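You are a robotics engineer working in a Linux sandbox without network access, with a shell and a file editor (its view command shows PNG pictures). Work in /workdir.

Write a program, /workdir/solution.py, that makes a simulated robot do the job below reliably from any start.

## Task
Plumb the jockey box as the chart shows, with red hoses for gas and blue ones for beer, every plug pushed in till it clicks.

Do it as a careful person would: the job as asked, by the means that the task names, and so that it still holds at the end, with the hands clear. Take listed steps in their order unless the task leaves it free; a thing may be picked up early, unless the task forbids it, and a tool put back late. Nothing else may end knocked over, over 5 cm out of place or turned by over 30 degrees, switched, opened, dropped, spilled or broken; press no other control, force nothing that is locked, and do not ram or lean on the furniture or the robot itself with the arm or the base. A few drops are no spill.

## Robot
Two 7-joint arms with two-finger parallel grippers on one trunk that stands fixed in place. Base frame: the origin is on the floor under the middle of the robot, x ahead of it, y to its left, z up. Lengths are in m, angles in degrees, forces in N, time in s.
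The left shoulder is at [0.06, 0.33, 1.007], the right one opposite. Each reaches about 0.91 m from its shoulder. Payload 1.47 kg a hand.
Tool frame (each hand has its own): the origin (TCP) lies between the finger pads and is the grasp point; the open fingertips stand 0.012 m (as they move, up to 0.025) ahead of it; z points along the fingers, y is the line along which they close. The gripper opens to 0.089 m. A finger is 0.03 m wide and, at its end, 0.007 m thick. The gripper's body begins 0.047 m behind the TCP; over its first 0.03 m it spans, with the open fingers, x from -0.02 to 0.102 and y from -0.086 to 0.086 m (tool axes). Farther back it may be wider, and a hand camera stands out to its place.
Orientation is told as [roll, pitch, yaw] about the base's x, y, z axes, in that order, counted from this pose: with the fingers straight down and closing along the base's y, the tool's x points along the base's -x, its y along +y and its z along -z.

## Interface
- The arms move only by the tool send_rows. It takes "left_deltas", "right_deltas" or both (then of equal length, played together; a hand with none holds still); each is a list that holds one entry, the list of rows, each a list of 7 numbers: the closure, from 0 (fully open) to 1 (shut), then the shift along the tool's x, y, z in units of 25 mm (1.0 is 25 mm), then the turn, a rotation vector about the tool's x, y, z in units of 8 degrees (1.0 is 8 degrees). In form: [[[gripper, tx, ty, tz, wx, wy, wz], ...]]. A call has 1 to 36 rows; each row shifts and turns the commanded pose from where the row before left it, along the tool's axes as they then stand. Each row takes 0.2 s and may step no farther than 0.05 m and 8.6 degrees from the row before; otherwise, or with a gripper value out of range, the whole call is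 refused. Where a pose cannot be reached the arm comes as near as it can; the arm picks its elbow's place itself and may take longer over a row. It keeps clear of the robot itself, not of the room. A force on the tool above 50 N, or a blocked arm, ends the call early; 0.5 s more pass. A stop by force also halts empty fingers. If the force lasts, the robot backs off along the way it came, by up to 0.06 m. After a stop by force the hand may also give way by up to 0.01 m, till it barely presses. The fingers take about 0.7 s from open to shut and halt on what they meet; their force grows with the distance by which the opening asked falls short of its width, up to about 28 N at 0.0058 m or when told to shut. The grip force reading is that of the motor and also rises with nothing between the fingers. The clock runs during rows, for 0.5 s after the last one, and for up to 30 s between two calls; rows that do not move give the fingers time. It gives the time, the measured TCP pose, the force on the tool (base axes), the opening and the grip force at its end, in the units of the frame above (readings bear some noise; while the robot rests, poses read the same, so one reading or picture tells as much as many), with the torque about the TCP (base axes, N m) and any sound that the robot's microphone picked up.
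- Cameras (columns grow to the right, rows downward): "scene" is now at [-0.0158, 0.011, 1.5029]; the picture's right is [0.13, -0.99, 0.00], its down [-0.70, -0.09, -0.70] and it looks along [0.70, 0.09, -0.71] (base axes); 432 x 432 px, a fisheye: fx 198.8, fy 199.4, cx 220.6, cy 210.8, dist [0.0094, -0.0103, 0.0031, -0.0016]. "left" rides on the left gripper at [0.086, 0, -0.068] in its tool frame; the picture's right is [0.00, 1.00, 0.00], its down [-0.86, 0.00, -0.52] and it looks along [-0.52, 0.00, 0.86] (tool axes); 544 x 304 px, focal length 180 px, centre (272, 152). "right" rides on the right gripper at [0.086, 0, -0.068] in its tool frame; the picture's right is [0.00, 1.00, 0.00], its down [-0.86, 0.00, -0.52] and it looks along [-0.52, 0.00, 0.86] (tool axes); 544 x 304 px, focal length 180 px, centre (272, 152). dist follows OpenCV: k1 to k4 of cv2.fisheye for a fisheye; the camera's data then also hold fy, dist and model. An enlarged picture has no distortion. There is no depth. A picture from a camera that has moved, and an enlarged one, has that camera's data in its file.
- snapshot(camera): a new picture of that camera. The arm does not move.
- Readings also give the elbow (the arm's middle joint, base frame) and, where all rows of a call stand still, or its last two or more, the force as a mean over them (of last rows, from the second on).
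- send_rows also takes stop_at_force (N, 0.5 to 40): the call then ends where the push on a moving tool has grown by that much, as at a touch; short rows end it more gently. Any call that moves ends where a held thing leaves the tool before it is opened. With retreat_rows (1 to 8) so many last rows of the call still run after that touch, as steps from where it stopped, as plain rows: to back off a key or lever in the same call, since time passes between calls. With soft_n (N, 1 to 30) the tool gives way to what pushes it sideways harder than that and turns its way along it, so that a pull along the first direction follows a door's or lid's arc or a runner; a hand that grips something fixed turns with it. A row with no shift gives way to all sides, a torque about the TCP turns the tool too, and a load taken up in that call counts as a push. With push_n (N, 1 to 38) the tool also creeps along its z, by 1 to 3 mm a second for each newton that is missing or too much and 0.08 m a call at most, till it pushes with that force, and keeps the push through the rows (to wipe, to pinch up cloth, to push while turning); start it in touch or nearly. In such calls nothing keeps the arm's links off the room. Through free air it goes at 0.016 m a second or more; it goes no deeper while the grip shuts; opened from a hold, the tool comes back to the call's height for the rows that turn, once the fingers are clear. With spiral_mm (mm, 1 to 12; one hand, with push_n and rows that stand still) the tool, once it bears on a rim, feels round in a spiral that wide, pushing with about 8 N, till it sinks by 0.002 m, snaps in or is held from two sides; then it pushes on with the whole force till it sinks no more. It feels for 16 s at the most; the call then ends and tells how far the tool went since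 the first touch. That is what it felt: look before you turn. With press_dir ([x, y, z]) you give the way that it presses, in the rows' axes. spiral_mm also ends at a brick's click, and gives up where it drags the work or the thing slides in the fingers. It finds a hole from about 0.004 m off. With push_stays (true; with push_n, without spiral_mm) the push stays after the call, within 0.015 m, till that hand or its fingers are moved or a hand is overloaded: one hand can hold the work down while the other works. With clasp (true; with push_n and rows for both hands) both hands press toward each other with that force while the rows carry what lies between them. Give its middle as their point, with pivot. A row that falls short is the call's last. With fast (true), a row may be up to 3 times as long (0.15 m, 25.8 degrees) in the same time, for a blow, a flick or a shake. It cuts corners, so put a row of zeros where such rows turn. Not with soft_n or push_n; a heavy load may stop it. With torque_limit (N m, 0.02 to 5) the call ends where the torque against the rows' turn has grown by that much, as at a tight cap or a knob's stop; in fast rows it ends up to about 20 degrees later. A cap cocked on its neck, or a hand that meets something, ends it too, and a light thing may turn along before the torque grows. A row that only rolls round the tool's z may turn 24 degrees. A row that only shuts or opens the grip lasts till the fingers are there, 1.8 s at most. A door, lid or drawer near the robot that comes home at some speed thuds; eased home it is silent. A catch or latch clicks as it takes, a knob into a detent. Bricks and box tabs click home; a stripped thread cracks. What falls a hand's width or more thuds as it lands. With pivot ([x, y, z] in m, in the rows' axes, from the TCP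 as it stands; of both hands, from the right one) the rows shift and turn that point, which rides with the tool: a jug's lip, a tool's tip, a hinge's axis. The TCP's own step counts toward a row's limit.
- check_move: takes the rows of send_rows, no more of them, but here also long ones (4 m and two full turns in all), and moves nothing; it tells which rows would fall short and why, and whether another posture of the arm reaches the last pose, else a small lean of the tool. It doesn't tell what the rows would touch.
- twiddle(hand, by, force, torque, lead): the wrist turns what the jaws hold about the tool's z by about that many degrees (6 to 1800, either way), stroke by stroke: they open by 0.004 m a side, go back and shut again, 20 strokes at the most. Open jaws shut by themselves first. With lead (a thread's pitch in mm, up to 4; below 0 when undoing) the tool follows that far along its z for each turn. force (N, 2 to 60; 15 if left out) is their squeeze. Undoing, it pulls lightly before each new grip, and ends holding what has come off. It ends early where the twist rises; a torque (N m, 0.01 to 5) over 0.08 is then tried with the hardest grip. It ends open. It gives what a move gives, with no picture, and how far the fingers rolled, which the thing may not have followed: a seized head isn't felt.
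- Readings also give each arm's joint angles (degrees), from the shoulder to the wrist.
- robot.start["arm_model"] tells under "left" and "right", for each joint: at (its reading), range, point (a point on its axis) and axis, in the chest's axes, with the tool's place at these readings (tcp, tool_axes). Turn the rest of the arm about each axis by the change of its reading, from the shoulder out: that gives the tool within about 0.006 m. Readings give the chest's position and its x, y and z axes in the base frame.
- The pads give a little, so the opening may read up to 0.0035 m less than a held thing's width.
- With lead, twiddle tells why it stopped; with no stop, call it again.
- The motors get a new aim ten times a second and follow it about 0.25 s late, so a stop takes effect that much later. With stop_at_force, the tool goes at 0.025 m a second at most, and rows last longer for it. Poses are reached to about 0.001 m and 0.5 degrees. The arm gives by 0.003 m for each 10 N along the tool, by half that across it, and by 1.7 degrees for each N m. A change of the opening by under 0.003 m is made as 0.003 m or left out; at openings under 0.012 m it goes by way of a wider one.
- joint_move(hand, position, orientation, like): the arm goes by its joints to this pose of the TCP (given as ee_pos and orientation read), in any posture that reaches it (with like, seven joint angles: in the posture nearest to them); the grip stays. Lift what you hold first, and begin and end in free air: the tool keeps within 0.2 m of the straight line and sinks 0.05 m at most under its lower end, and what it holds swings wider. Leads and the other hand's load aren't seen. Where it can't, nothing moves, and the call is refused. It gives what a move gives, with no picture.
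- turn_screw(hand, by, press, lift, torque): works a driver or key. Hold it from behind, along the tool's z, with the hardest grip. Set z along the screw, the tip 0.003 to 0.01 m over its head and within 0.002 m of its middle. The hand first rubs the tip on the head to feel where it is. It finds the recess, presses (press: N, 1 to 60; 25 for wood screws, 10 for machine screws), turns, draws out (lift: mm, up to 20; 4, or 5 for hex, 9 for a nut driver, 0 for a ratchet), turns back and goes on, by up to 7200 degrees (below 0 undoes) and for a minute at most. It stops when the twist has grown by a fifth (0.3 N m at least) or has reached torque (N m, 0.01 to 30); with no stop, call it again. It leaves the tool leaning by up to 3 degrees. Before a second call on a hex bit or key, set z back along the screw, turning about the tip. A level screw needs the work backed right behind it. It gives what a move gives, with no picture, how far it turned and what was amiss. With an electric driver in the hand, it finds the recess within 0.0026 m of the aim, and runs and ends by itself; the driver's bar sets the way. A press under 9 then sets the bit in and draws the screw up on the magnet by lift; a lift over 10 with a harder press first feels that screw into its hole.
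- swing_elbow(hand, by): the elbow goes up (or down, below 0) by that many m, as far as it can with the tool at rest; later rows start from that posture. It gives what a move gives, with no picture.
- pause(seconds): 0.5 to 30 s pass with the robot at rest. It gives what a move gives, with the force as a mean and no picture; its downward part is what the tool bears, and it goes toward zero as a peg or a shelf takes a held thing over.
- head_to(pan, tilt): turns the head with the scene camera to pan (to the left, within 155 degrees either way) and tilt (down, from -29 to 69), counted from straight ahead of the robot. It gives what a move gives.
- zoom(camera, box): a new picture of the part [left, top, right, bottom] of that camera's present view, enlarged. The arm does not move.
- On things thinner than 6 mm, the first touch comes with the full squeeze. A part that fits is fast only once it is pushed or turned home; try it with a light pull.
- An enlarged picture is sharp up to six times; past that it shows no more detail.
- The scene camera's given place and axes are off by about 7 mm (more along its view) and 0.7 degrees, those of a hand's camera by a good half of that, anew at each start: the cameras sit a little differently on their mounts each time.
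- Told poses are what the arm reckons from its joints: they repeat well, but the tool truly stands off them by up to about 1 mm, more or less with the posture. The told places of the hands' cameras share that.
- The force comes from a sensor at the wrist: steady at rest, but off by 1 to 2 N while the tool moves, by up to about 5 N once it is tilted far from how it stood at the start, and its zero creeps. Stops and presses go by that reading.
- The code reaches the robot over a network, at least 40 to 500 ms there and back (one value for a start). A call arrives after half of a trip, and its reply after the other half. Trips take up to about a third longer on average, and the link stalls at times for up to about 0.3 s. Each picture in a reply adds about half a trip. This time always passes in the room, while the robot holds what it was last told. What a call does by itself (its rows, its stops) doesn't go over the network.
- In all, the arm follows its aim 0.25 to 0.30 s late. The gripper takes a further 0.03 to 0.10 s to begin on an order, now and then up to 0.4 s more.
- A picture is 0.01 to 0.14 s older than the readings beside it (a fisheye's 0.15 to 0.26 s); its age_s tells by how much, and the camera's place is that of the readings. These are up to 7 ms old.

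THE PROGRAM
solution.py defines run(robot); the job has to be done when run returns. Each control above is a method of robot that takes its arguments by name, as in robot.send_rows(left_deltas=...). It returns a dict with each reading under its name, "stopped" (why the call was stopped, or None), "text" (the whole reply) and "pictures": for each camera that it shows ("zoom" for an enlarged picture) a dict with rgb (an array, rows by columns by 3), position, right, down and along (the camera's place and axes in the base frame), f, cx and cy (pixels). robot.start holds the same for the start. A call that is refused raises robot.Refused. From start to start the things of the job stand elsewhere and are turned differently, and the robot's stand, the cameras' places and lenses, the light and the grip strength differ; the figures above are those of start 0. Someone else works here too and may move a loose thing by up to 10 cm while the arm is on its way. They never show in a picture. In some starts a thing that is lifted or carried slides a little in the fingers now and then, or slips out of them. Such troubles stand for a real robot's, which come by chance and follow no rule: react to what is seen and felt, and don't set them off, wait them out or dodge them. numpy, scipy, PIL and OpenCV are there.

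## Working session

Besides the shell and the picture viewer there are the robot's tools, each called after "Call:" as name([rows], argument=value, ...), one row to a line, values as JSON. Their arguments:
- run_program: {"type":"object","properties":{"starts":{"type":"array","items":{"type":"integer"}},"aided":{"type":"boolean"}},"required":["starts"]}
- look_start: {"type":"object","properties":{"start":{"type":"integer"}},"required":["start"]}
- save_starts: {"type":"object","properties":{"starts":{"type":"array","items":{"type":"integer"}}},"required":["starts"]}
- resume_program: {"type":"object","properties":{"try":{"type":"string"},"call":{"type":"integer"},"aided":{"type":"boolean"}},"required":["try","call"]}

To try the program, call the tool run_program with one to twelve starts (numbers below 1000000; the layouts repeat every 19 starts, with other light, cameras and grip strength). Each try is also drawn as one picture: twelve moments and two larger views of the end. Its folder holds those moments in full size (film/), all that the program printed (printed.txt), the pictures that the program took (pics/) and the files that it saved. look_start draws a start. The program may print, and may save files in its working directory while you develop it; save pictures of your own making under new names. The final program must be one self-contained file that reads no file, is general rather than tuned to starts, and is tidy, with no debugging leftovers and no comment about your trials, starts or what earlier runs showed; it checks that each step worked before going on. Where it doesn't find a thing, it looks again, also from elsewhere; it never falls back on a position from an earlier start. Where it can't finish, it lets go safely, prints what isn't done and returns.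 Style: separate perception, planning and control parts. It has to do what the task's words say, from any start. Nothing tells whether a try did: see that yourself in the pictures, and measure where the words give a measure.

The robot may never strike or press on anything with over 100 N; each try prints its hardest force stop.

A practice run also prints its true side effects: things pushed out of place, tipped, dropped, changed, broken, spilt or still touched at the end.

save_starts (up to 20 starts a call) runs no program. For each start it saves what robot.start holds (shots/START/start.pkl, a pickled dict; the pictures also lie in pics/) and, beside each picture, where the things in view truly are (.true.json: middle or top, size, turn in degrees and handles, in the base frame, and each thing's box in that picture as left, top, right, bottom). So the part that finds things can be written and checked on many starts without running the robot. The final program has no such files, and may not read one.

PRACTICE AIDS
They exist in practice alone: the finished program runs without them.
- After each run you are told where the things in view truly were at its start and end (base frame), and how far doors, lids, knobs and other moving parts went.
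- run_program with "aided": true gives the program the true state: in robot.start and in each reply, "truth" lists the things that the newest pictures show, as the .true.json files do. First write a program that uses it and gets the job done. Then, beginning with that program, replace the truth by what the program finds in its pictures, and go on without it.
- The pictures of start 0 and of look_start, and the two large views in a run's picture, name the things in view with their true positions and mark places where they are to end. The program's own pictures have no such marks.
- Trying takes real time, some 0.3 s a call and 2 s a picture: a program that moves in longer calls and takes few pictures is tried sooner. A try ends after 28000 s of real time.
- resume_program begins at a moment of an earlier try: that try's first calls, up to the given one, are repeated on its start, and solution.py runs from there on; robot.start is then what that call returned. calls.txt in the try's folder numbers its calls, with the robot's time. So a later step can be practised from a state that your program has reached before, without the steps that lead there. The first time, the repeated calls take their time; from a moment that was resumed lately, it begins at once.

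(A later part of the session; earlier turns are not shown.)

```bash
cd /workdir && wc -l src/*.py && grep -n "^def \|^class " src/5_plans.py src/7_job.py
```

```text
    95 src/0_head.py
   414 src/1_perception.py
   342 src/2_hoses.py
    90 src/3_bench.py
   215 src/4_model.py
   828 src/5_plans.py
   204 src/6_control.py
   413 src/7_job.py
  2601 total
src/5_plans.py:26:class Grasp:
src/5_plans.py:54:def can_face(yaw, hand):
src/5_plans.py:59:def can_reach(pose, hand):
src/5_plans.py:63:def aloft(pose, hand, bench):
src/5_plans.py:70:def has_approach(grasp, survey, bench):
src/5_plans.py:87:def grasps_at(point, axis, openings, others, stances, hands, survey, bench, **what):
src/5_plans.py:110:def clutter_round(plug, survey):
src/5_plans.py:121:def clutter_beside(hose, survey):
src/5_plans.py:130:def plug_grasps(plug, stances, survey, bench, hands=HANDS):
src/5_plans.py:139:def free_grasps(plug, stances, survey, bench, hands=HANDS):
src/5_plans.py:145:def hose_grasps(hose, end, survey, bench, hands):
src/5_plans.py:161:class Errand:
src/5_plans.py:176:def lifted(grasp, rise, back):
src/5_plans.py:182:def has_room_at(socket, grip, like, hand, bench):
src/5_plans.py:187:def ways_to_panel(start, grip, hand, socket, bench):
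src/5_plans.py:198:def ways_to_keg(start, grip, hand, socket, bench):
src/5_plans.py:209:def way_to(socket, start, grip, hand, bench, tether=None):
src/5_plans.py:218:def is_slack(way, tether):
src/5_plans.py:225:def tether_of(hose):
src/5_plans.py:229:def lifting_ways(hose, grasps, ends, survey, bench):
src/5_plans.py:251:def grasp_pairs(hose, hands, stances, survey, bench):
src/5_plans.py:260:def liftings(hose, hands, kinds, waiting, survey, bench):
src/5_plans.py:271:def hands_for(panel, bench):
src/5_plans.py:276:def holding_up(start, others_way, panel, keg, hand, survey, bench):
src/5_plans.py:287:def two_handed_plans(hose, panel, survey, bench):
src/5_plans.py:301:def relay_plans(hose, panel, survey, bench):
src/5_plans.py:312:def one_handed_plans(hose, end, socket, survey, bench):
src/5_plans.py:325:def plugs_on(lines):
src/5_plans.py:331:def taking_costs(lines, hand, bench):
src/5_plans.py:343:def gaps(lines, others):
src/5_plans.py:349:def crowding(lines, others):
src/5_plans.py:355:def piles_of(crossings):
src/5_plans.py:360:def burden(times):
src/5_plans.py:365:def passes(starts, stops, line):
src/5_plans.py:374:def peril(lines, bench):
src/5_plans.py:379:def contact(lines, hose, survey):
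src/5_plans.py:385:def highest(values):
src/5_plans.py:389:def span_of(panel, bench):
src/5_plans.py:393:class Outlook:
src/5_plans.py:455:class Lays:
src/5_plans.py:547:def swing(grasp, lift, pose, root, bench):
src/5_plans.py:558:def way_down(grasp, pose):
src/5_plans.py:564:def can_lay(grasp, way, tether, strands, bench):
src/5_plans.py:569:def free_end_costs(lines, hose, anchor, survey, bench):
src/5_plans.py:576:def ways_aside(grasp, start, anchor, survey, bench):
src/5_plans.py:587:class Shift:
src/5_plans.py:610:def upset_by(hose, survey):
src/5_plans.py:616:def drag_of(hose, survey):
src/5_plans.py:622:def shifts_by(hose, end, survey, bench, hands=HANDS, least=0.0):
src/5_plans.py:647:def lane_plans(hose, pairs, line, survey, bench):
src/5_plans.py:665:class Tipping:
src/5_plans.py:679:def tipping_of(keg, rim_distance, bench):
src/5_plans.py:696:def keg_on(hose, bench):
src/5_plans.py:704:def unpinning_plans(hose, keg, survey, bench):
src/5_plans.py:718:def hanging_ends(hose, bench):
src/5_plans.py:723:def safe_shifts(hose, survey, bench):
src/5_plans.py:735:def shifting_options(hose, now, survey, bench):
src/5_plans.py:753:def lane_options(hose, now, survey, bench):
src/5_plans.py:765:def best_first(options):
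src/5_plans.py:769:class Planner:
src/7_job.py:22:class Job:
src/7_job.py:405:def run(robot):
```

```bash
cd /workdir && cat src/7_job.py
```

```text
# ======================================================================================
# The job
# ======================================================================================

USUAL_TABLE = 0.74
MOST_ROUNDS = 60
WIDE_OPENING = 0.08
# A pull on a finished hose with more than this many newtons could rock its keg.
GENTLE = 6
START_GAP = 0.005
PUSHES = np.r_[13:25:2, 25:31:0.6]
PULLS = -np.minimum(4 + np.arange(24), 14)
# How far the hand turns, in radians, for each newton metre that bends a plug in its socket.
BENDING_GIVE = 0.05
SEARCH = 0.001 * np.array([(0, 0), (0, 1.8), (0, -1.8), (2, 0), (-2, 0), (0, 3.6), (0, -3.6),
                           (2, 2.5), (-2, 2.5), (2, -2.5), (-2, -2.5)])
ROCKING = np.radians([(0, 0.5, 0), (0, 0, 0.3), (0, -0.5, 0), (0, 0, -0.3)])


class Job:
    def __init__(self, robot):
        self.link, self.head, self.bench = Link(robot), Head(robot), None
        self.hands = {name: Hand(self.link, name) for name in HANDS}

    # ---- Getting to know the bench ----

    def find_bench(self):
        """Look from one angle after another till all the fixtures show; give the pictures in which they do."""
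        for _ in Head.ANGLES:
            self.head.take_next_angle()
            tiles = self.head.raw_views()
            fixtures, table = find_fixtures(table_view(tiles, USUAL_TABLE))
            if sorted(fixture.kind for fixture in fixtures) == ["box", "keg", "keg", "regulator"]:
                self.bench = Bench(table, fixtures)
                return tiles
        raise Trouble("the two kegs, the regulator and the box were not all found")

    def look_round(self):
        """Measure the sockets and the cameras' mounts, and read which drink each socket is for."""
        tiles, sightings = self.find_bench(), []
        bench, fixtures = self.bench, self.bench.fixtures
        for tile in tiles:
            rings = find_rings(tile)
            sightings += [("scene", tile, fixture, match_rings(tile, rings, fixture, [0, 1], 0.012))
                          for fixture in fixtures]
        for hand in self.hands.values():
            sightings += self.tour(hand)
        sightings = [sighting for sighting in sightings if sighting[3] is not None]
        mounts = adjust(sightings, fixtures)
        self.head.mount = mounts["scene"]
        for name, hand in self.hands.items():
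            hand.mount = mounts[name]
        bench.table = float(np.median([fixture.middle[2] - KINDS[fixture.kind][2] for fixture in fixtures]))
        top = table_view([tile.corrected(self.head.mount) for tile in tiles], bench.table)
        bench.colour, bench.outline = find_table(top, bench.table, fixtures)
        for keg, drink in zip(sorted(bench.kegs, key=lambda keg: greenness(top, keg)), DRINKS):
            keg.drinks = (drink, drink)
        for fixture in fixtures:
            if fixture.kind != "keg":
                close_by = [view.corrected(mounts[camera]) for camera, view, seen, _ in sightings
                            if seen is fixture and camera in HANDS]
                fixture.drinks = read_panel([top] + close_by, fixture)
        bench.sockets = [Socket(fixture, index) for fixture in fixtures for index in (0, 1)]
        note_bench(self, sightings, mounts)  #DEV

    def tour(self, hand):
        """Show a hand's camera the nearest keg and panel from several sides."""
        sightings, side = [], SIDE[hand.name]
        keg, panel = (max((fixture for fixture in self.bench.fixtures if (fixture.kind == "keg") == is_keg),
                          key=lambda fixture: side * fixture.middle[1]) for is_keg in (True, False))
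        stops = [(keg, pose_at(keg.middle + [-0.02, 0, 0.15], side * np.radians(yaw), np.radians(pitch)))
                 for yaw, pitch in ((190, 13), (100, 18), (95, 75), (135, 75))]
        for yaw, rise in ((45, 0.15), (0, 0.09)):
            yaw = bearing(panel.back) + side * np.radians(yaw)
            stops.append((panel, pose_at(panel.middle - 0.2 * heading(yaw) + rise * UP, yaw, -0.2)))
        for fixture, pose in stops:
            ways = ([pose], [aloft(pose, hand.name, self.bench), pose])
            way = hand.first_in_reach(way for way in ways if way_is_clear([hand.pose] + way, self.bench, 0.04))
            if way is not None:
                hand.go(*way)
                view = hand.raw_view(fixture.points, 0.07)
                sightings.append((hand.name, view, fixture, match_rings(view, find_rings(view), fixture, [0, 1], 0.06)))
        self.withdraw(hand)
        return sightings

    def look_over(self):
        top = table_view(self.head.views(), self.bench.table)
        check_sockets(top, self.bench)
        follow_fixtures(top, self.bench)
        survey = survey_table(top, self.bench)
        note_survey(self, top, survey)  #DEV
        return survey

    def choose(self, plans):
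        """The first of these plans that the arms can follow."""
        for plan in plans:
            ways = [(errand.grasp.hand, errand.waypoints) for errand in plan]
            ways += [(errand.tipping.hand, errand.tipping.waypoints) for errand in plan if errand.tipping]
            if all(self.hands[name].reaches(way) for name, way in ways):
                return plan
        return None

    # ---- Getting away ----

    def shed(self, hand, pull):
        """Get rid of a hose that has caught on the hand and pulls it this way: give way, point the camera
        along the pull so that the hose slides off it, and draw back."""
        hand.move(moved(hand.here, 0.04 * pull), stop_at_force=10)
        pose = hand.here
        yaw = min((bearing(-pull) + 2 * np.pi * turns for turns in (-1, 0, 1)),
                  key=lambda yaw: (not can_face(yaw, hand.name), abs(yaw - pose[3])))
        pose = pose_at(np.r_[pose[:2], max(pose[2], self.bench.table + 0.12)], yaw, -0.7)
        way = [pose, moved(pose, 0.08 * heading(yaw) + 0.03 * UP)]
        if way_is_clear([hand.here] + way, self.bench):
            hand.move(*way, stop_at_force=10)

    def withdraw(self, hand):
        """Feel the way up and over to the waiting place."""
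        park, rest = park_pose(hand.name), hand.force
        for _ in range(5):
            top = aloft(hand.pose, hand.name, self.bench)
            ways = ([top, park], [top, np.r_[park[:3], top[3:]]], [np.r_[top[:3], hand.pose[3:]]])
            if hand.move(*(hand.first_in_reach(ways) or ways[-1]), stop_at_force=8) or not self.link.touched:
                break
            note("HOOKED", (hand.force - rest).round(1)); note_scene(self)  #DEV
            self.shed(hand, unit(hand.force - rest))
        hand.settle_in_park()

    def leave(self, hand, opening):
        """Let go, back off along the fingers and go to wait."""
        if not hand.is_parked:
            hand.jaws(opening)
            hand.move(moved(hand.here, -0.08 * hand.tool[1][:, 2]), stop_at_force=8)
            self.withdraw(hand)

    # ---- Taking hold ----

    def sight(self, hand, grasp):
        """Look at a plug or hose from close by and say at which pose to take it."""
        point, yaw = grasp.pose[:3], grasp.pose[3]
        view = hand.view([point], 0.045)
        if grasp.plug:
            plug = plug_near(view, point, bearing(grasp.plug.axis), grasp.colour, self.bench)
            found = plug and (plug.at(HOLD_DISTANCE), yaw + wrap(bearing(plug.axis) - bearing(grasp.plug.axis)))
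        else:
            found = hose_near(view, point, yaw, grasp.colour)
        note_sight(view, grasp, found)  #DEV
        if found:
            return pose_at(*found, *grasp.pose[4:])
        if self.bench.missed(grasp.pose):
            return grasp.pose
        raise Trouble(f"the {grasp.colour} hose does not show where it was seen")

    def on_table(self, hand, pose):
        """The pose at which the fingertips, as they stand, would touch the table astride this grasp."""
        return moved(pose, (self.bench.table + fingertip_drop(pose, hand.read("width")) - pose[2]) * rising(pose))

    def touch_table(self, hand, pose):
        """Lower the hand, which is nearly there, till the fingertips just touch the table."""
        low, rest = self.on_table(hand, pose), hand.force[2]
        for _ in range(9):
            hand.nudge(np.r_[0.5 * (low[:2] - hand.point[:2]), -0.001])
            if hand.force[2] - rest > 1.3:
                break
        note("   touch", round((hand.point[2] - low[2]) * 1000, 1), ((hand.point - low[:3])[:2] * 1000).round(1))  #DEV
        if abs(hand.point[2] - low[2]) > 0.004:
            raise Trouble("the fingertips did not come down on the table")
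        hand.nudge((0.0005 + 0.0003 * (hand.force[2] - rest)) * UP)

    def take(self, hand, grasp):
        hand.jaws(grasp.opening)
        hand.go(grasp.approach[0])
        hand.go(*grasp.approach[1:], stop_at_force=8)
        pose = self.sight(hand, grasp)
        low = self.on_table(hand, pose)
        hand.go(moved(low, 0.024 * rising(pose)), stop_at_force=8)
        if not hand.move(moved(low, 0.0035 * rising(pose)), step=0.003, stop_at_force=4):
            hand.go(moved(low, 0.022 * rising(pose)))
            hand.jaws(2 * (BODY_RADIUS if grasp.plug else HOSE_RADIUS) + 0.004)
            hand.go(moved(low, 0.0035 * rising(pose)), step=0.003, stop_at_force=4)
        self.touch_table(hand, pose)
        if abs(pose[5]) > 0.2:
            hand.jaws(2 * BODY_RADIUS + 0.003)
            self.touch_table(hand, pose)
        hand.jaws(0)
        if not (hand.holds_plug if grasp.plug else hand.holds_hose):
            raise Trouble("the fingers did not close on the plug or hose alone")
        return Grip.at(pose, hand.point[2] - self.bench.table)

    # ---- Plugging in ----

    def line_up(self, hand, socket, grip):
        """Look at the plug in the fingers and at its socket; give the pose with the tip before the hole."""
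        if not hand.holds_plug:
            raise Trouble("the plug has slipped out of the fingers")
        inward = socket.fixture.inward
        view = hand.view([hand.point, socket.point], 0.025)
        axes = hand.tool[1] @ FINGERS_DOWN @ turn([0, grip.lean, 0])
        shift, tilt, plug_fit = find_held_plug(view, socket.colour, hand.point + axes @ grip.middle, axes)
        point, ring_fit = locate_ring(view, socket.point, inward, socket.colour, 0.014)
        note("   ring", round(ring_fit, 2), ((point - socket.point) * 1000).round(1), "plug", round(plug_fit, 2), (shift * 1000).round(1), np.degrees(tilt).round(1))  #DEV
        note_held(hand, "standoff", grip, view)  #DEV
        if ring_fit < 0.4:
            raise Trouble(f"{socket} is not where it was seen")
        grip = grip.slipped(shift + [0, 0, 0.0005], tilt)
        start = moved(grip.pose_before(socket, hand.pose, START_GAP), point - socket.point)
        home = moved(start, (START_GAP + STEM_END) * inward)
        if plug_fit < 0.12 or not way_is_clear([start, home], self.bench, -0.002):
            raise Trouble("the plug has slipped in the fingers")
        return start

    def ease_along(self, hand, socket, aim, rest, pushes):
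        """Push a plug along its socket with these forces in turn, and yield its depth after each.

        The hand gives way to what pushes the plug sideways or bends it, and rocks it, so that it cannot wedge.
        """
        inward, frame, trim = socket.fixture.inward, plug_axes(aim, socket), np.zeros(3)
        for count, push in enumerate(pushes):
            (force, torque), (tcp, axes) = hand.load - rest, hand.tool
            lever = tcp - hand.point + HOLD_DISTANCE * inward - 0.008 * inward
            trim = np.clip(trim + BENDING_GIVE * (torque + np.cross(lever, force)) @ frame * [0, 1, 1], -0.09, 0.09)
            rocking = ROCKING[count % 4] * np.clip(count - 3, 0, 5)
            twist = 0.8 * rotvec_of(turn(frame @ (trim + rocking)) @ tool_of(aim)[1] @ axes.T)
            advance = np.clip(0.0007 * (push + force @ inward), -0.003, 0.003)
            hand.nudge(advance * inward + 0.0003 * (force - inward * (force @ inward)) + np.cross(twist, lever), twist)
            note("      bend", ((torque + np.cross(lever, force)) @ frame).round(2), np.degrees(trim).round(1))  #DEV
            yield (hand.point - aim[:3]) @ inward - START_GAP

    def press_in(self, hand, socket, aim, rest):
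        """Push on till the plug clicks home or will not go farther; False if it has not moved at all."""
        clicks, depths = self.link.clicks, []
        for depth in self.ease_along(hand, socket, aim, rest, PUSHES):
            depths.append(depth)
            socket.filled, progress = self.link.clicks > clicks, depth - depths[0]
            if socket.filled or progress > STEM_END + 0.003 or (len(depths) > 6 and progress < 0.001):
                break
        note("   pressed", len(depths) - 1, socket.filled, round(depth * 1000, 1), (hand.force - rest[0]).round(1))  #DEV
        hand.nudge(0.0004 * (hand.force - rest[0]))
        return progress >= 0.001

    def draw_out(self, hand, socket, aim, rest):
        """Work a plug that has not clicked out of its socket; False if it sticks."""
        return any(depth < 0.004 for depth in self.ease_along(hand, socket, aim, rest, PULLS))

    def feel_in(self, hand, socket, start, rest):
        """Feel for the hole round where it was seen and press the plug in; unless it clicks, draw it out again."""
        inward, face = socket.fixture.inward, 0.0
        for left, up in SEARCH:
            aim = moved(start, plug_axes(start, socket) @ [0, left, up])
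            hand.go(moved(aim, -0.007 * inward), step=0.005, stop_at_force=8)
            hand.move(aim, step=0.004, stop_at_force=6)
            hand.move(moved(aim, (START_GAP + face + 0.008) * inward), step=0.0016, stop_at_force=9)
            depth = (hand.point - aim[:3]) @ inward - START_GAP
            note("   mouth", left, up, round(depth * 1000, 1))  #DEV
            in_hole = hand.holds_plug and depth > face + 0.0025 and self.press_in(hand, socket, aim, rest)
            for _ in range(3):
                if in_hole and not socket.filled and not self.draw_out(hand, socket, aim, rest):
                    self.press_in(hand, socket, aim, rest)
                else:
                    break
            if socket.filled:
                return
            hand.move(moved(aim, -0.003 * inward), step=0.004, stop_at_force=15)
            if in_hole or not hand.holds_plug:
                return
            face = depth

    def push_home(self, hand, socket, grip):
        standoff, rest = hand.pose, hand.load
        for _ in range(4):
            self.feel_in(hand, socket, self.line_up(hand, socket, grip), rest)
            if socket.filled:
                return
            hand.go(standoff, step=0.005, stop_at_force=15)
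        raise Trouble(f"no click at {socket}")

    # ---- Carrying ----

    def go_back(self, hands, ways):
        """Lead the hands back along these ways from where they have come to."""
        nearest = int(np.argmin(hands[0].distances(np.array(ways[0]))))
        return move_together(hands, [way[nearest::-1] for way in ways], stop_at_force=10)

    def set_down(self, hand):
        low = np.r_[hand.pose[:2], self.bench.table + fingertip_drop(hand.pose, 0) + 0.002, hand.pose[3:]]
        hand.move(low, step=0.004, stop_at_force=4)

    def put_back(self, errands):
        """Lay a hose back to where it lay."""
        hands = [self.hands[errand.grasp.hand] for errand in errands]
        if hands:
            self.go_back(hands, [[errand.grasp.above(0.015)] + errand.lift for errand in errands])
        for hand in hands:
            self.set_down(hand)

    def put_aside(self, errand, anchor, survey):
        """Lay down the free end of a hose that is plugged in at `anchor`."""
        hand = self.hands[errand.grasp.hand]
        way = hand.first_in_reach(ways_aside(errand.grasp, hand.pose, anchor, survey, self.bench))
        if way:
            hand.move(*way, stop_at_force=10)
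        self.set_down(hand)

    def deliver(self, hand, errand, grip):
        try:
            hand.go(*errand.carry, stop_at_force=10 if errand.socket or errand.tipping else GENTLE)
            if errand.socket:
                self.push_home(hand, errand.socket, grip)
            else:
                self.set_down(hand)
        except Trouble:
            self.bench.misses.append(errand.carry[-1])
            self.go_back([hand], [errand.lift[-1:] + errand.carry])
            raise

    @contextmanager
    def tipped(self, tipping):
        """Hold a keg tipped back for a while, if the errand asks for that."""
        if tipping is None:
            yield
            return
        hand = self.hands[tipping.hand]
        hand.jaws(WIDE_OPENING)
        hand.go(tipping.approach[0])
        hand.go(*tipping.approach[1:], step=0.01, stop_at_force=8)
        hand.jaws(0)
        try:
            if abs(hand.read("width") - KEG_BLOCK_DEPTH) > 0.006:
                raise Trouble("the fingers did not close on the keg's top")
            hand.go(*tipping.back, step=0.005, stop_at_force=35)
            note_scene(self)  #DEV
            yield
            tipping.keg.points = tipping.upright
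        finally:
            self.go_back([hand], [tipping.arc])
            self.leave(hand, WIDE_OPENING)

    def carry_out(self, plan, survey):
        hands, grips, under_way = [self.hands[errand.grasp.hand] for errand in plan], [], []
        note_plan(plan)  #DEV
        try:
            for hand, busy in zip(hands, plan):
                grips.append(self.take(hand, busy.grasp))
            under_way = list(plan)
            if not move_together(hands, [errand.lift for errand in plan], stop_at_force=GENTLE):
                raise Trouble("the hose could not be lifted")
            note_scene(self)  #DEV
            for hand, busy, grip in zip(hands, plan, grips):
                with self.tipped(busy.tipping):
                    self.deliver(hand, busy, grip)
                note_scene(self)  #DEV
                under_way.remove(busy)
                self.leave(hand, busy.grasp.opening)
        except Trouble as trouble:
            print(f"{trouble}; trying again")
            note("TROUBLE", trouble)  #DEV
            note_scene(self)  #DEV
            self.bench.misses.append(busy.grasp.pose)
            holding = [errand for errand in under_way if self.hands[errand.grasp.hand].read("width") > 0.002]
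            self.bench.snags += bool(holding)
            if holding and plan[0].socket and plan[0].socket.filled:
                self.put_aside(holding[0], plan[0].socket, survey)
            else:
                self.put_back(holding)
            for hand, errand in zip(hands, plan):
                self.leave(hand, errand.grasp.opening)

    # ---- The whole job ----

    def let_go(self):
        for hand in self.hands.values():
            with suppress(Trouble):
                self.leave(hand, max(hand.read("width"), PLUG_OPENINGS[0]))

    def plumb(self):
        """Look, plan and act, again and again, till every socket has its plug."""
        planner, plan, blanks = Planner(self.bench), None, 0
        for _ in range(MOST_ROUNDS):
            survey = self.look_over()
            if all(socket.filled for socket in self.bench.sockets) or blanks > len(Head.ANGLES):
                break
            plan = self.choose(planner.plans(survey, plan))
            blanks = 0 if plan else blanks + 1
            if plan is None:
                note("NOPLAN")  #DEV
                self.bench.misses.clear()
                self.head.take_next_angle()
                continue
            with suppress(Trouble):
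                self.carry_out(plan, survey)
            self.let_go()

    def work(self):
        for hand in self.hands.values():
            hand.settle_in_park()
        self.look_round()
        self.plumb()
        left_over = [str(socket) for socket in self.bench.sockets if not socket.filled]
        if left_over:
            raise Trouble("no plug is in " + ", ".join(left_over))


def run(robot):
    job = Job(robot)
    try:
        job.work()
        print("All four hoses are plugged in, each plug with a click.")
    except Trouble as trouble:
        if job.bench:
            job.let_go()
        print(f"The jockey box is not fully plumbed: {trouble}.")
```

```bash
cd /workdir && sed -n 1,330p src/5_plans.py
```

```text
# ---- Taking hold ---------------------------------------------------------------------

CRUISE_HEIGHT = 0.32
HOVER_HEIGHT = 0.05
CARRY_HEIGHT = 0.24
SWING_HEIGHT = 0.24
LOOK_GAP = 0.04
# How far a held plug may be from the socket of its other end, and how far apart the tips of a stretched hose lie.
TAUT, STRETCHED = 0.57, 0.752
# How much of a hose, from the tip of its plug on, stands straight out of a socket.
STUB = 0.17
# A hose that is held farther than this behind its plug does not follow where the fingers point.
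LONG_LEAD = 0.16
PLUG_OPENINGS = (0.032, 0.027, 0.023)
HOSE_OPENINGS = (0.026, 0.018)
# How a hand may stand over what it takes: (turn from the way that the plug points, lean, roll).
FOR_SOCKET = {kind: [(0, lean, roll) for lean in leans for roll in (0, -0.16, 0.16)] for kind, leans in LEANS.items()}
FOR_PLUG_SHIFT = [(flip, 0.17 * (not roll), roll) for flip in (0, np.pi)
                  for roll in (0, -0.16, 0.16, -0.3, 0.3, -0.42, 0.42)]
FOR_HOSE_SHIFT = [(flip, 0, roll) for flip in (0, np.pi) for roll in (0, -0.2, 0.2)]


@dataclass(eq=False)
class Grasp:
    """A way to take a plug, or (with no plug) to take its hose `behind` the plug."""
    hand: str
    colour: str
    pose: np.ndarray
    flip: float
    opening: float
    plug: Plug = None
    behind: float = 0.0
    cost: float = 0.0
    approach: list = None

    @property
    def rise(self):
        """How high the hand has to be for the plug to be off the table."""
        return 0.04 + 0.5 * min(self.behind, LONG_LEAD)

    def is_free_of(self, strands, bench):
        return overhang(self.pose[:3], self.pose[3], strands, bench) < BLOCKED

    def above(self, height):
        return moved(self.pose, height * rising(self.pose))

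    @property
    def grip(self):
        return Grip.at(self.pose, fingertip_drop(self.pose, self.opening))


def can_face(yaw, hand):
    """Whether the hand's wrist may be able to take this yaw."""
    return -60 < SIDE[hand] * np.degrees(yaw) < 320


def can_reach(pose, hand):
    return can_face(pose[3], hand) and extension(pose, hand) < 0.63 and stretch(pose, hand) > 0.17


def aloft(pose, hand, bench):
    """The pose above this one from which the hand travels, drawn in where the arm is short."""
    shoulder = shoulder_of(hand)[:2]
    reach = np.clip(stretch(pose, hand), 0.26, 0.55)
    return pose_at(np.r_[shoulder + reach * unit(pose[:2] - shoulder), bench.table + CRUISE_HEIGHT], pose[3], -0.15)


def has_approach(grasp, survey, bench):
    """Find a way from the waiting place to just over a grasp; False if the hand has no room there.

    Where a finished hose is in the way, the hand comes down in front of it and moves in low.
    """
    if grasp.approach is None:
        top, hover = aloft(grasp.pose, grasp.hand, bench), grasp.above(HOVER_HEIGHT)
        ways = ([moved(top, [-back, 0, 0]), moved(hover, [-front, 0, 0.04 * (front < 0.05)]), hover]
                for back, front in ((0, 0), (0.05, 0.017), (0.1, 0.033), (0.08, 0.07), (0.12, 0.11)))
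        ways = [way for way in ways if stretch(way[0], grasp.hand) > 0.15]
        ways.sort(key=lambda way: not keeps_off(way[:2], survey.strands))
        grasp.approach = next((way for way in ways or [[top, moved(hover, 0.04 * UP), hover]]
                               if way_is_clear([park_pose(grasp.hand), *way, grasp.pose], bench,
                                               opening=grasp.opening)), [])
    return bool(grasp.approach)


def grasps_at(point, axis, openings, others, stances, hands, survey, bench, **what):
    """The ways for these hands to close their fingers round what lies at this point along this axis.

    The upper finger of a hand that is well rolled passes over a hose that lies beside a plug.
    """
    rooms = finger_rooms(point, bearing(axis), others)
    over_hoses = finger_rooms(point, bearing(axis), others[others[:, 2] > bench.table + 0.007])
    over_hoses = np.where(rooms > 0.009, over_hoses - BODY_RADIUS, rooms)
    for hand, (flip, lean, roll), turns in itertools.product(hands, stances, (-1, 0, 1)):
        pose = pose_at(point, bearing(axis) + flip + 2 * np.pi * turns, -lean, roll)
        room = np.where(np.array([1, -1]) * roll * np.cos(flip) > 0.25, over_hoses, rooms).min()
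        opening = next((opening for opening in openings[bool(roll):] if opening / 2 + 0.008 < room), None)
        misses = bench.missed(pose)
        if not opening or misses > 1 or not can_reach(pose, hand) or bench.inside(point) < 0.012:
            continue
        if (overhang(point, pose[3], low_ones(survey.strands, bench), bench) < BLOCKED
                and clearance(pose, bench, opening)[0] > 0.004):
            cost = (8 * (openings[0] - opening) + 0.6 * abs(roll) + 0.5 * abs(lean - stances[0][1]) * (not roll)
                    + min(overhang(point, pose[3], survey.strands, bench), 2 * BLOCKED) + 0.1 * misses
                    + max(stretch(point, hand) - 0.5, 0) + 0.03 * abs(SIDE[hand] * pose[3] - np.pi / 2))
            yield Grasp(hand, pose=pose, flip=flip, opening=opening, cost=cost, **what)


def clutter_round(plug, survey):
    """All that lies on the table but the plug itself."""
    offset = survey.clutter - plug.face
    along, across = offset @ plug.axis, offset @ np.cross(UP, plug.axis)
    own = (np.abs(across) < 0.016) & (along > BODY_END - 0.012) & (along < 0.012)
    runs = np.arange(BODY_END, STEM_END, 0.003)
    others = [other.at(run) for other in survey.plugs if other is not plug for run in runs]
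    paths = [hose.path for hose in survey.hoses if hose is not survey.hose_of(plug)]
    return np.vstack([survey.clutter[~own], np.reshape(others, (-1, 3))] + paths)


def clutter_beside(hose, survey):
    """All that lies on the table but this hose and its plugs."""
    own = hose.spots
    widths = np.where(np.arange(len(own)) < len(hose.path), 0.008, 0.016)
    distances, nearest = cKDTree(own[:, :2]).query(survey.clutter[:, :2])
    paths = [other.path for other in survey.hoses if other is not hose]
    return np.vstack([survey.clutter[distances > widths[nearest]]] + paths)


def plug_grasps(plug, stances, survey, bench, hands=HANDS):
    """The ways to take a plug straight from the table, the best first."""
    if not isinstance(plug, Plug):
        return []
    grasps = grasps_at(plug.at(HOLD_DISTANCE), plug.axis, PLUG_OPENINGS, clutter_round(plug, survey), stances, hands,
                       survey, bench, colour=plug.colour, plug=plug)
    return sorted(grasps, key=lambda grasp: grasp.cost)


def free_grasps(plug, stances, survey, bench, hands=HANDS):
    """The ways to take a plug that the hand can get to past the finished hoses, the best first."""
    return [grasp for grasp in plug_grasps(plug, stances, survey, bench, hands)
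            if grasp.is_free_of(survey.strands, bench) and has_approach(grasp, survey, bench)]


def hose_grasps(hose, end, survey, bench, hands):
    """The ways to take a hose near one end."""
    path, others = hose.path_from(end), clutter_beside(hose, survey)
    run = arc_lengths(path)
    for distance in np.arange(0.025, min(run[-1] - 0.02, HOSE_LENGTH / 2 - hose.hidden(end)), 0.015):
        ahead, point, back = (path[np.searchsorted(run, distance + shift)] for shift in (-0.015, 0, 0.015))
        behind = distance + hose.hidden(end) + HOLD_DISTANCE - FERRULE_END
        for grasp in grasps_at(point, heading(bearing(ahead - back)), HOSE_OPENINGS, others, FOR_HOSE_SHIFT, hands,
                               survey, bench, colour=hose.colour, behind=behind):
            grasp.cost += 0.25 + 4 * behind
            yield grasp


# ---- Carrying ------------------------------------------------------------------------

@dataclass(eq=False)
class Errand:
    """One hand's part of a plan: take hold, lift (in step with the other hand, if that has a
    part too), and carry to a socket or to a place on the table."""
    grasp: Grasp
    lift: list
    carry: list
    socket: Socket = None
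    tipping: "Tipping" = None

    @property
    def waypoints(self):
        end = [self.grasp.grip.pose_before(self.socket, self.carry[-1], -STEM_END - 0.008)] if self.socket else []
        return self.grasp.approach + [self.grasp.pose] + self.lift + self.carry + end


def lifted(grasp, rise, back):
    """The pose to which a hand rises from a grasp, drawing back along the hose and coming upright."""
    away = min(2 * rise, 0.1) * (rising(grasp.pose) - UP) - back * heading(grasp.pose[3] + grasp.flip)
    return pose_at(grasp.pose[:3] + rise * UP + away, *grasp.pose[3:5])


def has_room_at(socket, grip, like, hand, bench):
    way = [grip.pose_before(socket, like, gap) for gap in (LOOK_GAP, -STEM_END)]
    return extension(way[1], hand) < 0.615 and way_is_clear(way, bench)


def ways_to_panel(start, grip, hand, socket, bench):
    """Ways to a socket of the regulator or the box, the plainest first."""
    for roll in sorted(np.linspace(-0.9, 0.9, 13), key=abs):
        like = pose_at(socket.point, bearing(socket.fixture.back), 0, roll)
        if abs(like[3] - start[3]) < np.radians(280) and has_room_at(socket, grip, like, hand, bench):
            staged = moved(grip.pose_before(socket, like, LOOK_GAP + 0.025), 0.02 * UP)
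            for share, back in ((0.7, 0.02), (0.7, 0.07), (0.2, 0.07), (0.2, 0.14)):
                middle = moved(start + share * (staged - start), [-back, 0, 0.02])
                yield [middle, staged, grip.pose_before(socket, like, LOOK_GAP)]


def ways_to_keg(start, grip, hand, socket, bench):
    """Ways to a socket on a keg; the hand tips over while it points across, where the wrist turns freely."""
    for angle in (120, 105, 135, 90, 150, 160, 170, 75, 185):
        like = pose_at(socket.point, SIDE[hand] * np.radians(angle))
        if has_room_at(socket, grip, like, hand, bench):
            over = grip.pose_before(socket, like, LOOK_GAP)
            for back in (0.08, 0.15):
                middle = pose_at(over[:3] + [-back, 0, 0.03], SIDE[hand] * np.radians(min(angle, 120)), 0.75 * over[4])
                yield [middle, moved(over, [-0.02, 0, 0.03]), over]


def way_to(socket, start, grip, hand, bench, tether=None):
    """The best clear way to a socket that leaves slack in a hose tied at `tether`; None if there is none."""
    ways = (ways_to_keg if socket.on_keg else ways_to_panel)(start, grip, hand, socket, bench)
    if bench.misses:
        ways = sorted(ways, key=lambda way: bench.missed(way[-1]))
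    return next((way for way in ways
                 if is_slack([start] + way, tether) and way_is_clear([start] + way, bench, loaded=True)), None)


def is_slack(way, tether):
    if tether is None:
        return True
    spans = [np.linalg.norm(pose[:3] - tether) for pose in way]
    return max(spans) <= max(spans[0], TAUT)


def tether_of(hose):
    return hose.anchor and hose.anchor.at(FERRULE_END)


def lifting_ways(hose, grasps, ends, survey, bench):
    """Ways on which both hands raise a hose, round the front of any that arch over it, and come to these poses."""
    firsts = [lifted(grasp, 0.05, 0.015) for grasp in grasps]
    middle = np.mean(firsts, 0)[:3]

    def stage(span, front, height):
        share = min(span / np.linalg.norm(firsts[0][:3] - firsts[1][:3]), 1)
        points = [middle + share * (first[:3] - middle) for first in firsts]
        return [pose_at([max(min(point[0], front), 0.22), point[1], bench.table + height], *first[3:5])
                for point, first in zip(points, firsts)]

    routes = [[stage(0.56, max(first[0] for first in firsts) - back, CARRY_HEIGHT)] for back in (0.0, 0.04, 0.08)]
    front = survey.strands[:, 0].min(initial=np.inf) - 0.05
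    if front < hose.path[:, 0].max():
        routes.insert(0, [stage(0.63, front, 0.15), stage(0.58, front, CARRY_HEIGHT + 0.08)])
    for route in routes:
        ways = [list(way) for way in zip(firsts, *route, ends)]
        if all(way_is_clear([grasp.pose] + way, bench, loaded=True) and keeps_off([grasp.pose] + way, survey.strands)
               for grasp, way in zip(grasps, ways)):
            yield ways


def grasp_pairs(hose, hands, stances, survey, bench):
    """The ways for these hands to take both plugs of a hose, each from its own stances, the best first."""
    if not all(isinstance(end, Plug) for end in hose.ends) or abs(hose.path[0, 1] - hose.path[-1, 1]) < 0.2:
        return []
    plugs = sorted(hose.ends, key=lambda plug: SIDE[hands[1]] * plug.face[1])
    choices = [free_grasps(plug, some, survey, bench, [hand]) for plug, some, hand in zip(plugs, stances, hands)]
    return sorted(itertools.product(*choices), key=lambda pair: pair[0].cost + pair[1].cost)


def liftings(hose, hands, kinds, waiting, survey, bench):
    """Grasps on both plugs, fit for sockets of these kinds, and ways to lift the hose till the second hand is
    about at `waiting`."""
    for grasps in grasp_pairs(hose, hands, [FOR_SOCKET[kind] for kind in kinds], survey, bench):
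        places = ([pose_at(np.r_[waiting - [back, SIDE[hands[1]] * apart], bench.table + CARRY_HEIGHT + 0.3 * back],
                           SIDE[grasp.hand] * np.pi / 2, grasp.pose[4]) for grasp, apart in zip(grasps, (0.5, 0))]
                  for back in (0, 0.06, 0.12))
        ways = (lifts for ends in places for lifts in lifting_ways(hose, grasps, ends, survey, bench))
        yield from ((grasps, lifts) for lifts in itertools.islice(ways, 2))


def hands_for(panel, bench):
    """The hand away from the keg that belongs to this socket, and the one on its side."""
    return HANDS[::-1] if bench.keg_socket(panel).point[1] > panel.point[1] else HANDS


def holding_up(start, others_way, panel, keg, hand, survey, bench):
    """Where a hand keeps a hose from sweeping the table while the other hand takes its end this way to a panel;
    None if there is no such place."""
    for aside, height, back in itertools.product((0.45, 0.38, 0.3), (0.33, 0.27), (0.19, 0.25, 0.31)):
        pose = np.r_[keg.point[0] - back, panel.point[1] + SIDE[hand] * aside, bench.table + height, start[3:]]
        if (can_reach(pose, hand) and max(np.linalg.norm((other - pose)[:3]) for other in others_way) < TAUT + 0.02
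                and way_is_clear([start, pose], bench, loaded=True) and keeps_off([start, pose], survey.strands)):
            return pose
    return None


def two_handed_plans(hose, panel, survey, bench):
    """Plans that take a hose by both its plugs and connect it, first at the panel, then at the keg."""
    keg, hands = bench.keg_socket(panel), hands_for(panel, bench)
    aside = min(abs(keg.point[1] - panel.point[1]) + 0.1, 0.42)
    waiting = np.array([keg.point[0] - 0.19, panel.point[1] + SIDE[hands[1]] * aside])
    for (first, second), lifts in liftings(hose, hands, (panel.fixture.kind, "keg"), waiting, survey, bench):
        to_panel = way_to(panel, lifts[0][-1], first.grip, first.hand, bench)
        held_up = holding_up(lifts[1][-1], to_panel, panel, keg, second.hand, survey, bench) if to_panel else None
        to_keg = held_up is not None and way_to(keg, held_up, second.grip, second.hand, bench, panel.at(FERRULE_END))
        if to_keg:
            yield [Errand(first, lifts[0] + to_panel[:1], to_panel[1:], panel),
                   Errand(second, lifts[1] + [held_up], to_keg, keg)]


def relay_plans(hose, panel, survey, bench):
    """Plans for a panel that only the hand on the keg's side reaches: the other lays its plug down for that hand."""
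    hands, waiting = hands_for(panel, bench), panel.point[:2] - [0.2, 0]
    for (far, near), lifts in liftings(hose, hands, ("keg", panel.fixture.kind), waiting, survey, bench):
        carry = way_to(panel, lifts[1][-1], near.grip, near.hand, bench, lifts[0][-1][:3])
        asides = (way for way in ways_aside(far, lifts[0][-1], panel, survey, bench)
                  if stretch(way[-1], near.hand) < 0.68)
        for aside in itertools.islice(asides, 2 if carry else 0):
            yield [Errand(near, lifts[1], carry, panel), Errand(far, lifts[0], aside)]


def one_handed_plans(hose, end, socket, survey, bench):
    """Plans that take one plug and push it into this socket."""
    for grasp in free_grasps(end, FOR_SOCKET[socket.fixture.kind], survey, bench):
        lift = lifted(grasp, 0.12 if socket.on_keg else 0.06, 0.025)
        way = way_to(socket, lift, grasp.grip, grasp.hand, bench, tether_of(hose))
        if way and way_is_clear([grasp.pose, lift], bench) and keeps_off([grasp.pose, lift, way[0]], survey.strands):
            yield [Errand(grasp, [lift], way, socket)]


# ---- Looking ahead -------------------------------------------------------------------
# Here a hose is a line of points from one plug's tip to the other's. Lines come in stacks, so
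# that many ways in which a hose might lie are weighed at once.

def plugs_on(lines):
    """Where the plug at the start of each of these lines is held, and the way that it points."""
    outward = unit((lines[:, 0] - lines[:, 5]) * [1, 1, 0])
    return lines[:, 0] - (STEM_END - HOLD_DISTANCE) * outward, np.arctan2(outward[:, 1], outward[:, 0])
```

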